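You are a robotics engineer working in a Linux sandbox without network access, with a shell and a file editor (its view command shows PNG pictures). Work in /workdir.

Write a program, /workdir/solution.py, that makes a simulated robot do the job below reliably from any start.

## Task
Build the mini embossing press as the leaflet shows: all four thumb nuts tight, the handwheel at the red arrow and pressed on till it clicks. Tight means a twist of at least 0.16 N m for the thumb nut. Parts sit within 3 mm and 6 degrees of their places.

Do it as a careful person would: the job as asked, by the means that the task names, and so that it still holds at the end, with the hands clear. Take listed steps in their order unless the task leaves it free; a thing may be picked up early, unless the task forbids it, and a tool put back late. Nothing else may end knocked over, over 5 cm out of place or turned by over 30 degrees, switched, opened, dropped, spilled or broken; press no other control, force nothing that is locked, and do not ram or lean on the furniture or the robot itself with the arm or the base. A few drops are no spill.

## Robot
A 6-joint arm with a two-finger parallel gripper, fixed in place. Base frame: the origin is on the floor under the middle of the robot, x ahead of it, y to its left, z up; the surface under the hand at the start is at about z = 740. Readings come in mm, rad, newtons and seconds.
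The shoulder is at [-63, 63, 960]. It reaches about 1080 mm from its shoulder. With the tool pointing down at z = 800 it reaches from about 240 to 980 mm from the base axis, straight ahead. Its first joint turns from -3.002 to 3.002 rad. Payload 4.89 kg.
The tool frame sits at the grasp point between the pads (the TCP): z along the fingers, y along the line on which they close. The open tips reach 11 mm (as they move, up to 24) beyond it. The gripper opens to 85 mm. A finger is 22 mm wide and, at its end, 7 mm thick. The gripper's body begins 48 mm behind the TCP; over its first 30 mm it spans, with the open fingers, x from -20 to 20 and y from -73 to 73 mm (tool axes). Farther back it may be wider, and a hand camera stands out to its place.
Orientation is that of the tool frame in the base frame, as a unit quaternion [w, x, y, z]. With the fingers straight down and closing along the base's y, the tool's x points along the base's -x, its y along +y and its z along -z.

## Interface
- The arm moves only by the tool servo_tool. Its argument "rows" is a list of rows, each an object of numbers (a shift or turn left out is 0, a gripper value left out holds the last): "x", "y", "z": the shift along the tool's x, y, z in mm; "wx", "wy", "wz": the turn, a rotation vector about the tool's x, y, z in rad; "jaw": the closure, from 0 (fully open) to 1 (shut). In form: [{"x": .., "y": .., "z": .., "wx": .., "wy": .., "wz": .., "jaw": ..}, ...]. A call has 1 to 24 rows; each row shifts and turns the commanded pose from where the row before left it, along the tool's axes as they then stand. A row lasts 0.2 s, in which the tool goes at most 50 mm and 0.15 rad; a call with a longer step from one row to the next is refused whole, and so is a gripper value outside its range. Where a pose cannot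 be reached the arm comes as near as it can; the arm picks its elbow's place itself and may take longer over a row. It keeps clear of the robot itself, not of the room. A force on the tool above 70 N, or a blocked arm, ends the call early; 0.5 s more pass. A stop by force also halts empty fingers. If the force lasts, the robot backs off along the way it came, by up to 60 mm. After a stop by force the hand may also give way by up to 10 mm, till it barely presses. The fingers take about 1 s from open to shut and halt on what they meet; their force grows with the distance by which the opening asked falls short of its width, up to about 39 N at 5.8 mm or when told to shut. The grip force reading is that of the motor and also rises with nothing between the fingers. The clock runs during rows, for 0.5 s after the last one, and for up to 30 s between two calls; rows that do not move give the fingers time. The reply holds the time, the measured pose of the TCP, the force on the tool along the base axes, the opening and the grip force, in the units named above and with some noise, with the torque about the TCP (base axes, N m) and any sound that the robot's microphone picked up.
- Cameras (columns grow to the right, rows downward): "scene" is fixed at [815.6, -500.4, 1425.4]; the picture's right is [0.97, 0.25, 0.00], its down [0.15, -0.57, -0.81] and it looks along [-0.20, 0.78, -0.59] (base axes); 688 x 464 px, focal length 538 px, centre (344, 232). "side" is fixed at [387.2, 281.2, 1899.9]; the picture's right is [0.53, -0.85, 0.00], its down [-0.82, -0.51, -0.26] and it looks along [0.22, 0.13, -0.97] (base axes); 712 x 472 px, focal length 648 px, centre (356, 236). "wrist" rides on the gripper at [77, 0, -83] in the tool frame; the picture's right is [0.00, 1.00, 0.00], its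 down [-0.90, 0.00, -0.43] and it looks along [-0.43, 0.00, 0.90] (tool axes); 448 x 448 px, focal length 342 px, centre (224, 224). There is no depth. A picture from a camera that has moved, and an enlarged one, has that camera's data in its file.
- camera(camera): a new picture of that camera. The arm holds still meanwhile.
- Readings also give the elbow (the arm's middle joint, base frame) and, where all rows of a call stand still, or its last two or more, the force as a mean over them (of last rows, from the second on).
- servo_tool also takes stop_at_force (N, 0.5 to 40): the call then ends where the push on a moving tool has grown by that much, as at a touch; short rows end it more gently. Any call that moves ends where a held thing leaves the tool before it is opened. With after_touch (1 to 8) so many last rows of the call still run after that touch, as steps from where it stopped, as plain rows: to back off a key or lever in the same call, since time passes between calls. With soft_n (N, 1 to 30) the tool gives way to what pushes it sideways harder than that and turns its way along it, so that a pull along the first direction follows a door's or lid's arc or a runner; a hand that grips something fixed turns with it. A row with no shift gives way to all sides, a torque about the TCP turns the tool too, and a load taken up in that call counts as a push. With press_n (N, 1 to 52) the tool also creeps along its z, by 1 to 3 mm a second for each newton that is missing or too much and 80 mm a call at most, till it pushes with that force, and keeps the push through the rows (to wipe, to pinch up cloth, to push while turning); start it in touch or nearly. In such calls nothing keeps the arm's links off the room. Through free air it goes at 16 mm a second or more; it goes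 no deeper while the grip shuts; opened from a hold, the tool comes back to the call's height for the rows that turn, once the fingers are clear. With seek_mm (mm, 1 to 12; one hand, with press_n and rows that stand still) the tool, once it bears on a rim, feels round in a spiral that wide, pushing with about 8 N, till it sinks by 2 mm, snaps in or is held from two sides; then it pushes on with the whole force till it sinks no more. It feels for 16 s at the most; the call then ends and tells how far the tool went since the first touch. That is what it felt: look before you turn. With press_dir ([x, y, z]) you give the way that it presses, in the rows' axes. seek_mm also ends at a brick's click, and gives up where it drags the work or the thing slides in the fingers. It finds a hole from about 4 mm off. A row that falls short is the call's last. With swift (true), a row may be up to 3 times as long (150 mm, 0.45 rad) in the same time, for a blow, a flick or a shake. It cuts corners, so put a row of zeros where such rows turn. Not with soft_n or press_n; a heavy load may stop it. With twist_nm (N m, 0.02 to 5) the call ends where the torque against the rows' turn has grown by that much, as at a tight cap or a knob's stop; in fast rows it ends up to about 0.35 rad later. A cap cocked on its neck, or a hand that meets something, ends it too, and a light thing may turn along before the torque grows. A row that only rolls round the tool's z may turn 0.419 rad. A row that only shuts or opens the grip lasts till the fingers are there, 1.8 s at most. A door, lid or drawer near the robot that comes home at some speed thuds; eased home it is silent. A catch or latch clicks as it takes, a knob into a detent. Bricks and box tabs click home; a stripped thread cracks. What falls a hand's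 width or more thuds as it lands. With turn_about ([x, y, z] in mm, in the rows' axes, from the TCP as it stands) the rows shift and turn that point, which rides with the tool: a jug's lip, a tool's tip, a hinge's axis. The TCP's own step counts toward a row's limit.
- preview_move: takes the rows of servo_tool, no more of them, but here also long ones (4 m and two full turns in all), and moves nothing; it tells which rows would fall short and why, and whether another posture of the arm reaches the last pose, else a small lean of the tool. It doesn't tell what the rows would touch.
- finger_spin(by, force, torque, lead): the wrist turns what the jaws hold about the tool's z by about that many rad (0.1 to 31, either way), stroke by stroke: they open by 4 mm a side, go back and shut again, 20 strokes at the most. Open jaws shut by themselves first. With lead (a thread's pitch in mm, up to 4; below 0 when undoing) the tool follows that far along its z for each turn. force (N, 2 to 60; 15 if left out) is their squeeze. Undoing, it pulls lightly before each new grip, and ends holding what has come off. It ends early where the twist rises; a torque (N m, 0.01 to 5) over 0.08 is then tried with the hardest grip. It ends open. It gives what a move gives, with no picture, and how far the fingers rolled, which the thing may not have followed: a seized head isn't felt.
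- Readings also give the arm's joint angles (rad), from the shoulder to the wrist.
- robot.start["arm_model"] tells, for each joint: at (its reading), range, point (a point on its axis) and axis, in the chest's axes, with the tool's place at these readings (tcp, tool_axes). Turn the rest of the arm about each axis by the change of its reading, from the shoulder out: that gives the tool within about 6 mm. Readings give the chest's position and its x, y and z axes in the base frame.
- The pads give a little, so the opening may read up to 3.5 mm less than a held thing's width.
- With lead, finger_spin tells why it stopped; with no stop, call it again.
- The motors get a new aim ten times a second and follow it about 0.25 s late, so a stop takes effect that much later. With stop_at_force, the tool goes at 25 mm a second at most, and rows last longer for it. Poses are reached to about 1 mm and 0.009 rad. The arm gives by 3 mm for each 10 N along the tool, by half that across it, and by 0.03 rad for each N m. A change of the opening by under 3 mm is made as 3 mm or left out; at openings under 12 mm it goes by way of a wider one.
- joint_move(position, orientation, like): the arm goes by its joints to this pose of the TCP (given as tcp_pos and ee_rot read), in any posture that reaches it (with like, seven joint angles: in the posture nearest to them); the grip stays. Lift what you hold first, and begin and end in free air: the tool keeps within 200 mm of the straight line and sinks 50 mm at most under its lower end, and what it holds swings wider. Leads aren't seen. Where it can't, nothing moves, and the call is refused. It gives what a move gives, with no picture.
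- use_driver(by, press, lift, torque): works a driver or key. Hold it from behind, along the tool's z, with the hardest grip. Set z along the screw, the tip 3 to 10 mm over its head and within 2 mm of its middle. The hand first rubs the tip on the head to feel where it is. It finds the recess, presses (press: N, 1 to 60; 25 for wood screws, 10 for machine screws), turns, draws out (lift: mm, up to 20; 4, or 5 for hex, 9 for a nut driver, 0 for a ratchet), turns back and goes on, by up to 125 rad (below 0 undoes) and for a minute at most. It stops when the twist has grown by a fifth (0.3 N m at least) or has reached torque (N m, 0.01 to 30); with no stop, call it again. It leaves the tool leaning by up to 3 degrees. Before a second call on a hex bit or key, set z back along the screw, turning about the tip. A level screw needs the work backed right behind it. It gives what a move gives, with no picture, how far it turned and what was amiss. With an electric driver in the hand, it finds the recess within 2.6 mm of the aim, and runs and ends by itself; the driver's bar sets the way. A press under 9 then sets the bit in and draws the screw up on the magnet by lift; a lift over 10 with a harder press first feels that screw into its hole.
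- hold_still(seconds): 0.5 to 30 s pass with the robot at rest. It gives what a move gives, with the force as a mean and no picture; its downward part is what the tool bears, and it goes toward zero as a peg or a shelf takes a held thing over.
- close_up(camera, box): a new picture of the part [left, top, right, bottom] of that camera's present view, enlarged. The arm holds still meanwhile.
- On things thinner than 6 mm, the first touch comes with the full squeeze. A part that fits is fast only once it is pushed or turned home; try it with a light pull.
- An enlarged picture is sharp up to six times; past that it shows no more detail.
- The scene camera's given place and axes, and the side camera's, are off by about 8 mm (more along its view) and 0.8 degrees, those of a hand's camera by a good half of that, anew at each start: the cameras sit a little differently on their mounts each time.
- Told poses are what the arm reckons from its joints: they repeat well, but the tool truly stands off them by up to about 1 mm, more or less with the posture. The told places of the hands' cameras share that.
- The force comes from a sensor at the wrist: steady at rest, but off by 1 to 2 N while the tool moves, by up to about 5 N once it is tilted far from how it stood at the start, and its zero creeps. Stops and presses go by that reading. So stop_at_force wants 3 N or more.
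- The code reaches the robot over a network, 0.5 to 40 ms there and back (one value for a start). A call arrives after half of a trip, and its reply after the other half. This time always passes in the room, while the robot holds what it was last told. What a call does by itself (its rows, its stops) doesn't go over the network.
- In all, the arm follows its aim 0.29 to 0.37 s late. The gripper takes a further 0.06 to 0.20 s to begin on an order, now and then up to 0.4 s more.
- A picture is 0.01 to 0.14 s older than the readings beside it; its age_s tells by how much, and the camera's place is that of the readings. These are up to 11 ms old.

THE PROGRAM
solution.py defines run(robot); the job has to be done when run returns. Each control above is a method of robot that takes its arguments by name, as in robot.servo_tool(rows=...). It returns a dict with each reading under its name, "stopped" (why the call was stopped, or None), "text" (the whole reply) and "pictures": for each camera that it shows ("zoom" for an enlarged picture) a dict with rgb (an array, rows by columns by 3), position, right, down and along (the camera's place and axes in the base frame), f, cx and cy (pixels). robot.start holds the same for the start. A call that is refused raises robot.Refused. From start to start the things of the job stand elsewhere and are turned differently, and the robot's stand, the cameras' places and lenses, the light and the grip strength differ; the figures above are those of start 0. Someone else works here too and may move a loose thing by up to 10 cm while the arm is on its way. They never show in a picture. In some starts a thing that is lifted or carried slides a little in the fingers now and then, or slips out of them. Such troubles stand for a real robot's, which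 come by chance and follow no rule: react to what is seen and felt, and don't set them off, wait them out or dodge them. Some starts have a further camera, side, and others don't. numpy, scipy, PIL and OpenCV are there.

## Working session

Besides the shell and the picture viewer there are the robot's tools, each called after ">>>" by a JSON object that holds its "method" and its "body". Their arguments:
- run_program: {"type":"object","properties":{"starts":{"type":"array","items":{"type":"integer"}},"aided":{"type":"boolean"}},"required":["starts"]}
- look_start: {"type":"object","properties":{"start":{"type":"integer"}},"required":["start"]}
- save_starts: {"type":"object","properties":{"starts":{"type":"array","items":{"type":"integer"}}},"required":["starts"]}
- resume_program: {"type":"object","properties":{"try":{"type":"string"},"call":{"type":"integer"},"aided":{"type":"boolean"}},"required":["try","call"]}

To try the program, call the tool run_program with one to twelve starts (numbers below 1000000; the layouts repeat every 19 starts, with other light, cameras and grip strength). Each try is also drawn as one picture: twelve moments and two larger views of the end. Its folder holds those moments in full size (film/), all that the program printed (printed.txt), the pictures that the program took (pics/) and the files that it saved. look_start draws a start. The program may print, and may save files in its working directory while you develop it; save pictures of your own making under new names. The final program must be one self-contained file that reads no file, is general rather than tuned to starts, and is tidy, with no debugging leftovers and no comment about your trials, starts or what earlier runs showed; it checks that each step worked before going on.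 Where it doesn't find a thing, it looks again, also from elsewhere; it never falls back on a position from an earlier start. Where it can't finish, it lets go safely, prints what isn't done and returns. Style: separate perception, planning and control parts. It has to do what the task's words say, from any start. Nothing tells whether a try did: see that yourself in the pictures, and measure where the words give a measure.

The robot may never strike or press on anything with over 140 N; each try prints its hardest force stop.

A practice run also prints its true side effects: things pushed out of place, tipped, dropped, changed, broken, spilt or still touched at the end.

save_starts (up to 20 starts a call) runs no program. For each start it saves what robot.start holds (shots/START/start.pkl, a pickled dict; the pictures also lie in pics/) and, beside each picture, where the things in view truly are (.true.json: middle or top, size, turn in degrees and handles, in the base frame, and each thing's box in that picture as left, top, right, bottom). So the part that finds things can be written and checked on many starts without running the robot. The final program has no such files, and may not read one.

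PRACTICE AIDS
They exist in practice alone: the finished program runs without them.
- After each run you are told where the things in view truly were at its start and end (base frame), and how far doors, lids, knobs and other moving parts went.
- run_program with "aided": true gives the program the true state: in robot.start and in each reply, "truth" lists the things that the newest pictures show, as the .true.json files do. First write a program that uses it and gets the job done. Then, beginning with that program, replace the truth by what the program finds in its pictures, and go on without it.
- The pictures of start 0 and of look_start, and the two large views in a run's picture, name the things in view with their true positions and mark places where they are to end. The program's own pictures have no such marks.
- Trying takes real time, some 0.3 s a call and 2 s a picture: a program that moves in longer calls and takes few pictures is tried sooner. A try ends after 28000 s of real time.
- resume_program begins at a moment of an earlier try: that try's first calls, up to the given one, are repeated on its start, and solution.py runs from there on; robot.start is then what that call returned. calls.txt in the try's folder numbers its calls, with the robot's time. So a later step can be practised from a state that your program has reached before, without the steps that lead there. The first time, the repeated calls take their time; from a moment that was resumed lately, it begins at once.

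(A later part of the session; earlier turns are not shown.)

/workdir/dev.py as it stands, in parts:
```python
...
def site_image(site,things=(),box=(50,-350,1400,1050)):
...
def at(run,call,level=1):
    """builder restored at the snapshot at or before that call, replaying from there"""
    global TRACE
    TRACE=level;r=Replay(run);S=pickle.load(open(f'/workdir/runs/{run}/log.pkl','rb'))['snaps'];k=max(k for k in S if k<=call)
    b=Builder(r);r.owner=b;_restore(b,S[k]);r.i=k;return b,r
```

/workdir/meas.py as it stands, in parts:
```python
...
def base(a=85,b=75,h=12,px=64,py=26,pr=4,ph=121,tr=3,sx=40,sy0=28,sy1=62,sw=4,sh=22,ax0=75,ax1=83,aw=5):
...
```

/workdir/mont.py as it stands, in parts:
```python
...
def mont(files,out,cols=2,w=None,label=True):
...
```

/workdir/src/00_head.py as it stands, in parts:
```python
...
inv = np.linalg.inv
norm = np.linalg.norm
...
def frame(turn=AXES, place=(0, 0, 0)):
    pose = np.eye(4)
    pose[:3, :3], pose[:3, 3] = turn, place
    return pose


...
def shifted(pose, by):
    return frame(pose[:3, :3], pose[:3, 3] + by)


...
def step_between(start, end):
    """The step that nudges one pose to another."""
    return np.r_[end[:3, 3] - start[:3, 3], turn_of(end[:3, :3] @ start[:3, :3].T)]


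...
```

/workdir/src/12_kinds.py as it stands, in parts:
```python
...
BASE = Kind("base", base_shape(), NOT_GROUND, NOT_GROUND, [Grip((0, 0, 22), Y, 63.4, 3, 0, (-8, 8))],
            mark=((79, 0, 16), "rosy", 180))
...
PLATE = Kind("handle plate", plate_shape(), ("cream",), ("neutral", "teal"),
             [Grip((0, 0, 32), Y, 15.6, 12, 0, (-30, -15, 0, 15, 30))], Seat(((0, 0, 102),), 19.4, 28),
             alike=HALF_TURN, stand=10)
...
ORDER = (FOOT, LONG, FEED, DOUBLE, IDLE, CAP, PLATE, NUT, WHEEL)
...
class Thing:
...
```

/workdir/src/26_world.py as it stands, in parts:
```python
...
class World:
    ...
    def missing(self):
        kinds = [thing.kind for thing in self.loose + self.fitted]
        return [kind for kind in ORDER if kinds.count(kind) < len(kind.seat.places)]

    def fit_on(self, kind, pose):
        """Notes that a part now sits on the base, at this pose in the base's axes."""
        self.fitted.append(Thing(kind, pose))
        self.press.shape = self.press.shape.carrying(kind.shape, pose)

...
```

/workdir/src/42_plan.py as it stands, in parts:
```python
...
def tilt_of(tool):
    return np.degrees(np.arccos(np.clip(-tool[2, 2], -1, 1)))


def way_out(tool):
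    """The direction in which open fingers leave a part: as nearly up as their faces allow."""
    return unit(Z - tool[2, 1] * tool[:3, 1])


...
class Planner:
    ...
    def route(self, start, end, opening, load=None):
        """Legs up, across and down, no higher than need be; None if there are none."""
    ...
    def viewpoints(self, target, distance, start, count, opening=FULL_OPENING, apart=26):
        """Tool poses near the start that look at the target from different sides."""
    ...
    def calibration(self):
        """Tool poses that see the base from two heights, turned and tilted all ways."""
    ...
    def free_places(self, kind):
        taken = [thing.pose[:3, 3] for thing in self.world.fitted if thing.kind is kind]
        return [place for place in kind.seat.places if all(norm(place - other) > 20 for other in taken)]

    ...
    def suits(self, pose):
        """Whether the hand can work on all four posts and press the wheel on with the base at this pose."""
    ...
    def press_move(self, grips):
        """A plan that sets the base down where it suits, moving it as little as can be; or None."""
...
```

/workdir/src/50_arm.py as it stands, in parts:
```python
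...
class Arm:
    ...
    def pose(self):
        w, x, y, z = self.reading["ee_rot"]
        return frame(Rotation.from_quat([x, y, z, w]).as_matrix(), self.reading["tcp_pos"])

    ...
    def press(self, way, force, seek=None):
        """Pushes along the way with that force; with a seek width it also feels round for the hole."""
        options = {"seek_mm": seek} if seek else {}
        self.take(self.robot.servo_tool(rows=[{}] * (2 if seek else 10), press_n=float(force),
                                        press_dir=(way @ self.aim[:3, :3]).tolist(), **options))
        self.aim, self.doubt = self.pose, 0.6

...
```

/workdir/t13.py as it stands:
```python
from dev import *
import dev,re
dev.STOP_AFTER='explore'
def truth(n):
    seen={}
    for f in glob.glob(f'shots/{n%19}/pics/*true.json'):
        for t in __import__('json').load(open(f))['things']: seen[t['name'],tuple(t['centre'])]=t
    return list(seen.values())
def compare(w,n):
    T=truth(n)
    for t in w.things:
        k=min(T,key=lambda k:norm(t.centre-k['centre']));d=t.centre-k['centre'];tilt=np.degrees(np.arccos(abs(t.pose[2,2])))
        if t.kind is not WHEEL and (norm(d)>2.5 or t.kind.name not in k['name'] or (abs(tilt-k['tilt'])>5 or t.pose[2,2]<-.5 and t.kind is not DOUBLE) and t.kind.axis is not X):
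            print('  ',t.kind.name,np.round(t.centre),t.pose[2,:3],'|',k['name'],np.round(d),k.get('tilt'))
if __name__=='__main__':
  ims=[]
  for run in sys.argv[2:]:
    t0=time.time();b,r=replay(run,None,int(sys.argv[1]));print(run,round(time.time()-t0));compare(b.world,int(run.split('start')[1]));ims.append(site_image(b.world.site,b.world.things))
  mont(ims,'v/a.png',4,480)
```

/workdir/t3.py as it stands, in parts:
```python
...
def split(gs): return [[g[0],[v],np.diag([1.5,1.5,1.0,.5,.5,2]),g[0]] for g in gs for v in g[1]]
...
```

>>> {"method": "run_program", "body": {"starts": [0,1,3,5,6,7,8,9,10]}}

```text
start 0: the program ran to its end; ended at 61 s after 45 calls; force stops 0; side effects: none; picture: runs/022_start0/film.png
truly, at the start (base frame, mm): press base middle [682.0, 397.0, 801.0], turned 69.0 degrees; foot bearing middle [486.0, 443.0, 765.0], turned -64.0 degrees; foot bearing middle [570.0, 516.0, 765.0], turned -45.0 degrees; double bearing middle [325.0, 420.0, 749.0], turned -135.0 degrees; double bearing middle [528.0, 559.0, 765.0], turned -45.0 degrees; bearing cap middle [463.0, 535.0, 757.0], turned -135.0 degrees; bearing cap middle [598.0, 632.0, 753.0], turned -65.0 degrees; long drive roller middle [753.0, 36.0, 763.0], turned 49.0 degrees; short idle roller middle [779.0, 89.0, 763.0], turned 49.0 degrees; feed table middle [833.0, 290.0, 779.0], turned -170.0 degrees; feed table middle [1047.0, 320.0, 771.0], turned -102.0 degrees; handle plate middle [798.0, 170.0, 776.0], turned -41.0 degrees; thumb nut middle [353.0, 528.0, 755.0], turned -153.0 degrees; thumb nut middle [373.0, 571.0, 755.0], turned -135.0 degrees; thumb nut middle [419.0, 617.0, 755.0], turned -135.0 degrees; thumb nut middle [482.0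, 673.0, 755.0], turned 48.0 degrees
truly, at the end (base frame, mm): press base middle [682.0, 397.0, 801.0], turned 69.0 degrees; foot bearing middle [486.0, 443.0, 765.0], turned -64.0 degrees; foot bearing middle [570.0, 516.0, 765.0], turned -45.0 degrees; double bearing middle [325.0, 420.0, 749.0], turned -135.0 degrees; double bearing middle [528.0, 559.0, 765.0], turned -45.0 degrees; bearing cap middle [463.0, 535.0, 757.0], turned -135.0 degrees; bearing cap middle [598.0, 632.0, 753.0], turned -65.0 degrees; long drive roller middle [753.0, 36.0, 763.0], turned 49.0 degrees; short idle roller middle [779.0, 89.0, 763.0], turned 49.0 degrees; feed table middle [833.0, 290.0, 779.0], turned -170.0 degrees; feed table middle [1047.0, 320.0, 771.0], turned -102.0 degrees; handle plate middle [798.0, 170.0, 776.0], turned -41.0 degrees; thumb nut middle [353.0, 528.0, 755.0], turned -153.0 degrees; thumb nut middle [373.0, 571.0, 755.0], turned -135.0 degrees; thumb nut middle [419.0, 617.0, 755.0], turned -135.0 degrees; thumb nut middle [482.0, 673.0, 755.0], turned 48.0 degrees
The press is built.
real s 92 cpu 21 calls 45 pictures 22

start 1: the program ran to its end; ended at 61 s after 47 calls; force stops 0; side effects: none; picture: runs/022_start1/film.png
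truly, at the start (base frame, mm): press base middle [670.0, 483.0, 801.0], turned -74.0 degrees; foot bearing middle [403.0, 530.0, 765.0], turned 130.0 degrees; foot bearing middle [534.0, 622.0, 765.0], turned -45.0 degrees; double bearing middle [353.0, 579.0, 765.0], turned 50.0 degrees; double bearing middle [611.0, 701.0, 761.0], turned 165.0 degrees; bearing cap middle [259.0, 586.0, 754.0], turned -113.0 degrees; bearing cap middle [475.0, 700.0, 757.0], turned -65.0 degrees; long drive roller middle [738.0, 152.0, 763.0], turned 45.0 degrees; short idle roller middle [768.0, 203.0, 763.0], turned 45.0 degrees; feed table middle [871.0, 358.0, 779.0], turned 102.0 degrees; feed table middle [1010.0, 289.0, 778.0], turned 16.0 degrees; handle plate middle [792.0, 283.0, 776.0], turned -45.0 degrees; thumb nut middle [286.0, 664.0, 755.0], turned 15.0 degrees; thumb nut middle [348.0, 673.0, 755.0], turned 40.0 degrees; thumb nut middle [421.0, 728.0, 755.0], turned 76.0 degrees; thumb nut middle [555.0, 743.0, 747.0], turned -172.0 degrees
truly, at the end (base frame, mm): press base middle [670.0, 483.0, 801.0], turned -74.0 degrees; foot bearing middle [403.0, 530.0, 765.0], turned 130.0 degrees; foot bearing middle [534.0, 622.0, 765.0], turned -45.0 degrees; double bearing middle [353.0, 579.0, 765.0], turned 50.0 degrees; double bearing middle [611.0, 701.0, 761.0], turned 165.0 degrees; bearing cap middle [259.0, 586.0, 754.0], turned -113.0 degrees; bearing cap middle [475.0, 700.0, 757.0], turned -65.0 degrees; long drive roller middle [738.0, 152.0, 763.0], turned 45.0 degrees; short idle roller middle [768.0, 203.0, 763.0], turned 45.0 degrees; feed table middle [871.0, 358.0, 779.0], turned 102.0 degrees; feed table middle [1010.0, 289.0, 778.0],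 turned 16.0 degrees; handle plate middle [792.0, 283.0, 776.0], turned -45.0 degrees; thumb nut middle [286.0, 664.0, 755.0], turned 15.0 degrees; thumb nut middle [348.0, 673.0, 755.0], turned 40.0 degrees; thumb nut middle [421.0, 728.0, 755.0], turned 76.0 degrees; thumb nut middle [555.0, 743.0, 747.0], turned -172.0 degrees
The press is built.
real s 101 cpu 21 calls 47 pictures 23

start 3: the program ran to its end; ended at 63 s after 49 calls; force stops 0; side effects: none; picture: runs/022_start3/film.png
truly, at the start (base frame, mm): press base middle [571.0, 442.0, 801.0], turned 27.0 degrees; foot bearing middle [397.0, 486.0, 765.0], turned 147.0 degrees; foot bearing middle [505.0, 594.0, 757.0], turned -130.0 degrees; double bearing middle [242.0, 370.0, 749.0], turned -118.0 degrees; double bearing middle [412.0, 670.0, 762.0], turned 125.0 degrees; bearing cap middle [323.0, 484.0, 757.0], turned -31.0 degrees; bearing cap middle [322.0, 636.0, 757.0], turned -151.0 degrees; long drive roller middle [620.0, 41.0, 763.0], turned 45.0 degrees; short idle roller middle [650.0, 92.0, 763.0], turned 45.0 degrees; feed table middle [736.0, 265.0, 779.0], turned -45.0 degrees; feed table middle [1001.0, 309.0, 771.0], turned -119.0 degrees; handle plate middle [673.0, 173.0, 776.0], turned -45.0 degrees; thumb nut middle [158.0, 494.0, 755.0], turned 34.0 degrees; thumb nut middle [246.0, 560.0, 755.0], turned -159.0 degrees; thumb nut middle [277.0, 617.0, 755.0], turned -135.0 degrees; thumb nut middle [347.0, 695.0, 755.0], turned 82.0 degrees
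truly, at the end (base frame, mm): press base middle [571.0, 442.0, 801.0], turned 27.0 degrees; foot bearing middle [397.0, 486.0, 765.0], turned 147.0 degrees; foot bearing middle [505.0, 594.0, 757.0], turned -130.0 degrees; double bearing middle [242.0, 370.0, 749.0], turned -118.0 degrees; double bearing middle [412.0, 670.0, 762.0], turned 125.0 degrees; bearing cap middle [323.0, 484.0, 757.0], turned -31.0 degrees; bearing cap middle [322.0, 636.0, 757.0], turned -151.0 degrees; long drive roller middle [620.0, 41.0, 763.0], turned 45.0 degrees; short idle roller middle [650.0, 92.0, 763.0], turned 45.0 degrees; feed table middle [736.0, 265.0, 779.0], turned -45.0 degrees; feed table middle [1001.0, 309.0, 771.0], turned -119.0 degrees; handle plate middle [673.0, 173.0, 776.0], turned -45.0 degrees; thumb nut middle [158.0, 494.0, 755.0], turned 34.0 degrees; thumb nut middle [246.0, 560.0, 755.0], turned -159.0 degrees; thumb nut middle [277.0, 617.0, 755.0], turned -135.0 degrees; thumb nut middle [347.0, 695.0, 755.0], turned 82.0 degrees
The press is built.
real s 100 cpu 20 calls 49 pictures 23

start 5: the program ran to its end; ended at 64 s after 49 calls; force stops 0; side effects: none; picture: runs/022_start5/film.png
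truly, at the start (base frame, mm): press base middle [561.0, 458.0, 801.0], turned 12.0 degrees; foot bearing middle [395.0, 599.0, 765.0], turned -140.0 degrees; foot bearing middle [477.0, 626.0, 765.0], turned -62.0 degrees; double bearing middle [264.0, 503.0, 765.0], turned -67.0 degrees; double bearing middle [417.0, 732.0, 749.0], turned -123.0 degrees; bearing cap middle [167.0, 525.0, 749.0], turned -144.0 degrees; bearing cap middle [344.0, 672.0, 757.0], turned -45.0 degrees; long drive roller middle [617.0, 110.0, 763.0], turned 46.0 degrees; short idle roller middle [645.0, 162.0, 763.0], turned 46.0 degrees; feed table middle [749.0, 323.0, 779.0], turned 48.0 degrees; feed table middle [911.0, 333.0, 771.0], turned -141.0 degrees; handle plate middle [667.0, 243.0, 776.0], turned -44.0 degrees; thumb nut middle [187.0, 597.0, 755.0], turned -135.0 degrees; thumb nut middle [202.0, 648.0, 755.0], turned 166.0 degrees; thumb nut middle [277.0, 687.0, 755.0], turned -135.0 degrees; thumb nut middle [327.0, 764.0, 755.0], turned 19.0 degrees
truly, at the end (base frame, mm): press base middle [561.0, 458.0, 801.0], turned 12.0 degrees; foot bearing middle [395.0, 599.0, 765.0], turned -140.0 degrees; foot bearing middle [477.0, 626.0, 765.0], turned -62.0 degrees; double bearing middle [264.0, 503.0, 765.0], turned -67.0 degrees; double bearing middle [417.0, 732.0, 749.0], turned -123.0 degrees; bearing cap middle [167.0, 525.0, 749.0], turned -144.0 degrees; bearing cap middle [344.0, 672.0, 757.0], turned -45.0 degrees; long drive roller middle [617.0, 110.0, 763.0], turned 46.0 degrees; short idle roller middle [645.0, 162.0, 763.0], turned 46.0 degrees; feed table middle [749.0, 323.0, 779.0], turned 48.0 degrees; feed table middle [911.0, 333.0, 771.0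], turned -141.0 degrees; handle plate middle [667.0, 243.0, 776.0], turned -44.0 degrees; thumb nut middle [187.0, 597.0, 755.0], turned -135.0 degrees; thumb nut middle [202.0, 648.0, 755.0], turned 166.0 degrees; thumb nut middle [277.0, 687.0, 755.0], turned -135.0 degrees; thumb nut middle [327.0, 764.0, 755.0], turned 19.0 degrees
The press is built.
real s 99 cpu 22 calls 49 pictures 24

start 6: the program ran to its end; ended at 60 s after 47 calls; force stops 0; side effects: none; picture: runs/022_start6/film.png
truly, at the start (base frame, mm): press base middle [714.0, 414.0, 801.0], turned -52.0 degrees; foot bearing middle [475.0, 399.0, 765.0], turned -94.0 degrees; foot bearing middle [568.0, 503.0, 765.0], turned 21.0 degrees; double bearing middle [416.0, 483.0, 765.0], turned 21.0 degrees; double bearing middle [522.0, 629.0, 762.0], turned -40.0 degrees; bearing cap middle [381.0, 313.0, 749.0], turned -63.0 degrees; bearing cap middle [497.0, 697.0, 749.0], turned 150.0 degrees; long drive roller middle [716.0, 39.0, 763.0], turned 41.0 degrees; short idle roller middle [749.0, 88.0, 763.0], turned 41.0 degrees; feed table middle [849.0, 253.0, 779.0], turned -49.0 degrees; feed table middle [1051.0, 193.0, 771.0], turned -157.0 degrees; handle plate middle [779.0, 166.0, 776.0], turned -49.0 degrees; thumb nut middle [288.0, 469.0, 755.0], turned -23.0 degrees; thumb nut middle [338.0, 536.0, 755.0], turned -135.0 degrees; thumb nut middle [383.0, 581.0, 755.0], turned -135.0 degrees; thumb nut middle [429.0, 626.0, 755.0], turned -135.0 degrees
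truly, at the end (base frame, mm): press base middle [714.0, 414.0, 801.0], turned -52.0 degrees; foot bearing middle [475.0, 399.0, 765.0], turned -94.0 degrees; foot bearing middle [568.0, 503.0, 765.0], turned 21.0 degrees; double bearing middle [416.0, 483.0, 765.0], turned 21.0 degrees; double bearing middle [522.0, 629.0, 762.0], turned -40.0 degrees; bearing cap middle [381.0, 313.0, 749.0], turned -63.0 degrees; bearing cap middle [497.0, 697.0, 749.0], turned 150.0 degrees; long drive roller middle [716.0, 39.0, 763.0], turned 41.0 degrees; short idle roller middle [749.0, 88.0, 763.0], turned 41.0 degrees; feed table middle [849.0, 253.0, 779.0], turned -49.0 degrees; feed table middle [1051.0, 193.0, 771.0], turned -157.0 degrees; handle plate middle [779.0, 166.0, 776.0], turned -49.0 degrees; thumb nut middle [288.0, 469.0, 755.0], turned -23.0 degrees; thumb nut middle [338.0, 536.0, 755.0], turned -135.0 degrees; thumb nut middle [383.0, 581.0, 755.0], turned -135.0 degrees; thumb nut middle [429.0, 626.0, 755.0], turned -135.0 degrees
The press is built.
real s 98 cpu 21 calls 47 pictures 23

start 7: the program ran to its end; ended at 59 s after 43 calls; force stops 0; side effects: none; picture: runs/022_start7/film.png
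truly, at the start (base frame, mm): press base middle [759.0, 468.0, 801.0], turned 46.0 degrees; foot bearing middle [462.0, 436.0, 765.0], turned 31.0 degrees; foot bearing middle [623.0, 632.0, 757.0], turned -154.0 degrees; double bearing middle [466.0, 527.0, 765.0], turned 54.0 degrees; double bearing middle [518.0, 602.0, 765.0], turned 135.0 degrees; bearing cap middle [370.0, 403.0, 755.0], turned -36.0 degrees; bearing cap middle [571.0, 567.0, 757.0], turned -22.0 degrees; long drive roller middle [744.0, 82.0, 763.0], turned 47.0 degrees; short idle roller middle [771.0, 134.0, 763.0], turned 47.0 degrees; feed table middle [853.0, 310.0, 779.0], turned -43.0 degrees; feed table middle [995.0, 271.0, 775.0], turned 87.0 degrees; handle plate middle [792.0, 216.0, 776.0], turned -43.0 degrees; thumb nut middle [293.0, 561.0, 755.0], turned -135.0 degrees; thumb nut middle [338.0, 607.0, 755.0], turned -135.0 degrees; thumb nut middle [383.0, 652.0, 755.0], turned -135.0 degrees; thumb nut middle [495.0, 748.0, 747.0], turned 108.0 degrees
truly, at the end (base frame, mm): press base middle [759.0, 468.0, 801.0], turned 46.0 degrees; foot bearing middle [462.0, 436.0, 765.0], turned 31.0 degrees; foot bearing middle [623.0, 632.0, 757.0], turned -154.0 degrees; double bearing middle [466.0, 527.0, 765.0], turned 54.0 degrees; double bearing middle [518.0, 602.0, 765.0], turned 135.0 degrees; bearing cap middle [370.0, 403.0, 755.0], turned -36.0 degrees; bearing cap middle [571.0, 567.0, 757.0], turned -22.0 degrees; long drive roller middle [744.0, 82.0, 763.0], turned 47.0 degrees; short idle roller middle [771.0, 134.0, 763.0], turned 47.0 degrees; feed table middle [853.0, 310.0, 779.0], turned -43.0 degrees; feed table middle [995.0, 271.0, 775.0], turned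 87.0 degrees; handle plate middle [792.0, 216.0, 776.0], turned -43.0 degrees; thumb nut middle [293.0, 561.0, 755.0], turned -135.0 degrees; thumb nut middle [338.0, 607.0, 755.0], turned -135.0 degrees; thumb nut middle [383.0, 652.0, 755.0], turned -135.0 degrees; thumb nut middle [495.0, 748.0, 747.0], turned 108.0 degrees
The press is built.
real s 92 cpu 20 calls 43 pictures 21

start 8: the program ran to its end; ended at 60 s after 47 calls; force stops 0; side effects: none; picture: runs/022_start8/film.png
truly, at the start (base frame, mm): press base middle [661.0, 443.0, 801.0], turned -16.0 degrees; foot bearing middle [375.0, 425.0, 765.0], turned 159.0 degrees; foot bearing middle [503.0, 613.0, 765.0], turned 133.0 degrees; double bearing middle [405.0, 507.0, 765.0], turned 23.0 degrees; double bearing middle [611.0, 625.0, 761.0], turned 160.0 degrees; bearing cap middle [317.0, 469.0, 756.0], turned 81.0 degrees; bearing cap middle [483.0, 739.0, 753.0], turned 80.0 degrees; long drive roller middle [723.0, 69.0, 763.0], turned 44.0 degrees; short idle roller middle [753.0, 119.0, 763.0], turned 44.0 degrees; feed table middle [862.0, 281.0, 779.0], turned -143.0 degrees; feed table middle [1024.0, 300.0, 771.0], turned 115.0 degrees; handle plate middle [779.0, 199.0, 776.0], turned -46.0 degrees; thumb nut middle [248.0, 544.0, 755.0], turned -103.0 degrees; thumb nut middle [338.0, 607.0, 755.0], turned -135.0 degrees; thumb nut middle [382.0, 627.0, 755.0], turned -144.0 degrees; thumb nut middle [434.0, 653.0, 755.0], turned -163.0 degrees
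truly, at the end (base frame, mm): press base middle [661.0, 443.0, 801.0], turned -16.0 degrees; foot bearing middle [375.0, 425.0, 765.0], turned 159.0 degrees; foot bearing middle [503.0, 613.0, 765.0], turned 133.0 degrees; double bearing middle [405.0, 507.0, 765.0], turned 23.0 degrees; double bearing middle [611.0, 625.0, 761.0], turned 160.0 degrees; bearing cap middle [317.0, 469.0, 756.0], turned 81.0 degrees; bearing cap middle [483.0, 739.0, 753.0], turned 80.0 degrees; long drive roller middle [723.0, 69.0, 763.0], turned 44.0 degrees; short idle roller middle [753.0, 119.0, 763.0], turned 44.0 degrees; feed table middle [862.0, 281.0, 779.0], turned -143.0 degrees; feed table middle [1024.0, 300.0, 771.0], turned 115.0 degrees; handle plate middle [779.0, 199.0, 776.0], turned -46.0 degrees; thumb nut middle [248.0, 544.0, 755.0], turned -103.0 degrees; thumb nut middle [338.0, 607.0, 755.0], turned -135.0 degrees; thumb nut middle [382.0, 627.0, 755.0], turned -144.0 degrees; thumb nut middle [434.0, 653.0, 755.0], turned -163.0 degrees
The press is built.
real s 107 cpu 22 calls 47 pictures 23

start 9: the program ran to its end; ended at 54 s after 40 calls; force stops 0; side effects: none; picture: runs/022_start9/film.png
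truly, at the start (base frame, mm): press base middle [762.0, 565.0, 801.0], turned -40.0 degrees; foot bearing middle [433.0, 534.0, 765.0], turned -34.0 degrees; foot bearing middle [642.0, 735.0, 757.0], turned 55.0 degrees; double bearing middle [431.0, 604.0, 765.0], turned -45.0 degrees; double bearing middle [556.0, 864.0, 757.0], turned 8.0 degrees; bearing cap middle [401.0, 653.0, 757.0], turned 98.0 degrees; bearing cap middle [485.0, 742.0, 757.0], turned -45.0 degrees; long drive roller middle [750.0, 190.0, 763.0], turned 45.0 degrees; short idle roller middle [780.0, 241.0, 763.0], turned 45.0 degrees; feed table middle [869.0, 413.0, 779.0], turned -45.0 degrees; feed table middle [1033.0, 320.0, 777.0], turned -157.0 degrees; handle plate middle [805.0, 321.0, 776.0], turned -45.0 degrees; thumb nut middle [273.0, 642.0, 749.0], turned -174.0 degrees; thumb nut middle [373.0, 713.0, 755.0], turned -135.0 degrees; thumb nut middle [420.0, 745.0, 755.0], turned 163.0 degrees; thumb nut middle [464.0, 803.0, 755.0], turned -135.0 degrees
truly, at the end (base frame, mm): press base middle [762.0, 565.0, 801.0], turned -40.0 degrees; foot bearing middle [433.0, 534.0, 765.0], turned -34.0 degrees; foot bearing middle [642.0, 735.0, 757.0], turned 55.0 degrees; double bearing middle [431.0, 604.0, 765.0], turned -45.0 degrees; double bearing middle [556.0, 864.0, 757.0], turned 8.0 degrees; bearing cap middle [401.0, 653.0, 757.0], turned 98.0 degrees; bearing cap middle [485.0, 742.0, 757.0], turned -45.0 degrees; long drive roller middle [750.0, 190.0, 763.0], turned 45.0 degrees; short idle roller middle [780.0, 241.0, 763.0], turned 45.0 degrees; feed table middle [869.0, 413.0, 779.0], turned -45.0 degrees; feed table middle [1033.0, 320.0, 777.0], turned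 -157.0 degrees; handle plate middle [805.0, 321.0, 776.0], turned -45.0 degrees; thumb nut middle [273.0, 642.0, 749.0], turned -174.0 degrees; thumb nut middle [373.0, 713.0, 755.0], turned -135.0 degrees; thumb nut middle [420.0, 745.0, 755.0], turned 163.0 degrees; thumb nut middle [464.0, 803.0, 755.0], turned -135.0 degrees
The press is built.
real s 83 cpu 19 calls 40 pictures 19

start 10: the program ran to its end; ended at 62 s after 49 calls; force stops 0; side effects: none; picture: runs/022_start10/film.png
truly, at the start (base frame, mm): press base middle [631.0, 413.0, 801.0], turned -130.0 degrees; foot bearing middle [339.0, 363.0, 763.0], turned 83.0 degrees; foot bearing middle [527.0, 524.0, 765.0], turned 50.0 degrees; double bearing middle [357.0, 518.0, 765.0], turned -13.0 degrees; double bearing middle [476.0, 676.0, 762.0], turned -59.0 degrees; bearing cap middle [394.0, 425.0, 757.0], turned 101.0 degrees; bearing cap middle [534.0, 632.0, 749.0], turned -179.0 degrees; long drive roller middle [667.0, 54.0, 763.0], turned 41.0 degrees; short idle roller middle [700.0, 103.0, 763.0], turned 41.0 degrees; feed table middle [799.0, 269.0, 779.0], turned -49.0 degrees; feed table middle [944.0, 310.0, 771.0], turned -51.0 degrees; handle plate middle [729.0, 181.0, 776.0], turned -49.0 degrees; thumb nut middle [199.0, 508.0, 751.0], turned -44.0 degrees; thumb nut middle [292.0, 579.0, 755.0], turned -134.0 degrees; thumb nut middle [329.0, 609.0, 755.0], turned -47.0 degrees; thumb nut middle [386.0, 647.0, 755.0], turned 26.0 degrees
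truly, at the end (base frame, mm): press base middle [631.0, 413.0, 801.0], turned -130.0 degrees; foot bearing middle [339.0, 363.0, 763.0], turned 83.0 degrees; foot bearing middle [527.0, 524.0, 765.0], turned 50.0 degrees; double bearing middle [357.0, 518.0, 765.0], turned -13.0 degrees; double bearing middle [476.0, 676.0, 762.0], turned -59.0 degrees; bearing cap middle [394.0, 425.0, 757.0], turned 101.0 degrees; bearing cap middle [534.0, 632.0, 749.0], turned -179.0 degrees; long drive roller middle [667.0, 54.0, 763.0], turned 41.0 degrees; short idle roller middle [700.0, 103.0, 763.0], turned 41.0 degrees; feed table middle [799.0, 269.0, 779.0], turned -49.0 degrees; feed table middle [944.0, 310.0, 771.0], turned -51.0 degrees; handle plate middle [729.0, 181.0, 776.0], turned -49.0 degrees; thumb nut middle [199.0, 508.0, 751.0], turned -44.0 degrees; thumb nut middle [292.0, 579.0, 755.0], turned -134.0 degrees; thumb nut middle [329.0, 609.0, 755.0], turned -47.0 degrees; thumb nut middle [386.0, 647.0, 755.0], turned 26.0 degrees
The press is built.
real s 102 cpu 20 calls 49 pictures 24
```

```bash
cd /workdir && cat > t18.py <<'E'
from t13 import *
def dry(b,verbose=0):
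    w,p=b.world,b.planner;out=[];t0=time.time();here=b.arm.aim
    if not p.suits(w.press.pose):
        plan=p.press_move(BASE.grips)
        if plan is None: return 'NO BASE MOVE'
        s=step_between(w.press.pose,plan.goal);out.append(f'base({s[0]:.0f},{s[1]:.0f},{s[5]:.0f}) {time.time()-t0:.0f}s');w.press.pose=plan.goal
    for kind in ORDER:
        n=0
        while p.free_places(kind):
            n+=1;c=[t for t in w.loose if t.kind is kind]
            if not c or n>9: return ' '.join(out)+f' STUCK {kind.name} {len(c)}'
            t=min(c,key=lambda t:norm(t.centre-w.press.centre));t1=time.time()
            vp=p.viewpoints(t.centre,235,here,2)
            if len(vp)<2: out.append(f'[vp{len(vp)}]')
            plan=p.plan(t)
            if plan is None: return ' '.join(out)+f' NOPLAN {kind.name} {t.centre} {t.pose[2,:3]}'
            k=plan.pick;t=k.thing;pre=shifted(k.tool,55*way_out(k.tool))
            if p.route(vp[-1] if vp else here,pre,85) is None: out.append('[noroute]')
            w.loose.remove(t);load=Thing(t.kind,k.grasp.hold)
            if plan.fitted:
                way=w.press.pose[:3,:3]@t.kind.seat.way;here=shifted(w.press.pose@plan.goal@inv(k.grasp.hold),(t.kind.seat.looked_at+35)*way)
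            else: here=shifted(plan.goal,30*Z)@inv(k.grasp.hold)
            if p.route(pre,here,k.grasp.width,load) is None: out.append('[nocarry]')
            if plan.fitted: w.fit_on(t.kind,plan.goal)
            else: w.loose.append(Thing(t.kind,plan.goal))
            a,c=round(tilt_of(k.tool)),round(tilt_of(here))
            out.append(('' if plan.fitted else '>')+t.kind.name.split()[0][:4]+(t.kind.name[-3] if t.kind is PLATE else '')+('E' if k.grasp.width>70 else '')+(f'{a}/{c}' if a+c>3 else '')+(f'({time.time()-t1:.0f}s)' if time.time()-t1>6 else ''))
    return ' '.join(out)+f' | {time.time()-t0:.0f}s'
if __name__=='__main__':
  ims=[]
  for run in sys.argv[2:]:
    b,r=at(run,70);n=int(run.split('start')[1]);print(run,len(b.world.loose),[k.name for k in b.world.missing()],np.round(step_between(frame(),b.eyes.calibration.error),1),round(b.world.press.pose[2,3],1))
    if 'c' in sys.argv[1]: compare(b.world,n)
    if 'p' in sys.argv[1]: print('  ',dry(b))
    ims.append(site_image(b.world.site,b.world.things))
  mont(ims,'v/a.png',5,390)
E
sed -i 's/norm(d)>2.5/norm(d)>4.5/' t13.py; python t18.py c $(cd runs; ls -d 022*)
```

```text
022_start0 17 [] [ 3.8  5.8 -6.1 -0.3 -0.6  0.3] 738.8
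   bearing cap [506. 887. 756.] [0.83 0.07 0.55] | thumb nut [ 24. 214.   1.] 0
   thumb nut [354. 529. 754.] [0.06 0.08 0.99] | thumb nut [ 1.  1. -1.] 0
022_start1 16 [] [-1.8 -0.8 -5.7 -0.  -0.2 -0.4] 738.6
   feed table [1011.  291.  770.] [-0.2  -0.1   0.98] | feed table [ 1.  2. -8.] 13
   thumb nut [349. 672. 755.] [0.08 0.07 0.99] | thumb nut [ 1. -1. -0.] 0
   thumb nut [554. 743. 746.] [0.12 0.42 0.9 ] | thumb nut [-1. -0. -1.] 0
022_start10 16 [] [-2.7 -0.2  4.9  0.3  0.1  0.1] 739.3
   foot bearing [528. 526. 764.] [ 0.1 -0.   1. ] | foot bearing [ 1.  2. -1.] 0
   bearing cap [534. 632. 749.] [ 0.02 -0.   -1.  ] | bearing cap [-0.  0. -0.] 0
   thumb nut [198. 508. 750.] [-0.16  0.15  0.98] | thumb nut [-1. -0. -1.] 39
022_start3 14 ['long drive roller', 'double bearing'] [  2.6   3.  -10.2  -0.3  -0.3  -0.1] 739.3
   thumb nut [247. 561. 755.] [0.09 0.12 0.99] | thumb nut [1. 1. 0.] 0
022_start5 16 [] [ 2.4 -2.8 -6.4  0.3  0.2  0.1] 739.6
022_start6 17 [] [-1.6  2.3  1.9  0.3  0.  -0.3] 739.0
   bearing cap [ 508. 1018.  755.] [0.98 0.04 0.19] | bearing cap [ 11. 321.   6.] 0
   bearing cap [380. 312. 748.] [0.01 0.03 1.  ] | bearing cap [-1. -1. -1.] 90
022_start7 16 [] [-1.  -5.7  4.  -0.1 -0.2 -0.3] 739.7
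022_start8 17 [] [ 1.4  0.8 -2.4  0.1 -0.1 -0.2] 739.6
   bearing cap [484. 882. 758.] [ 0.96  0.02 -0.28] | bearing cap [  1. 143.   5.] 9
022_start9 16 [] [ 2.4  4.5  9.  -0.1 -0.4 -0. ] 739.6
```

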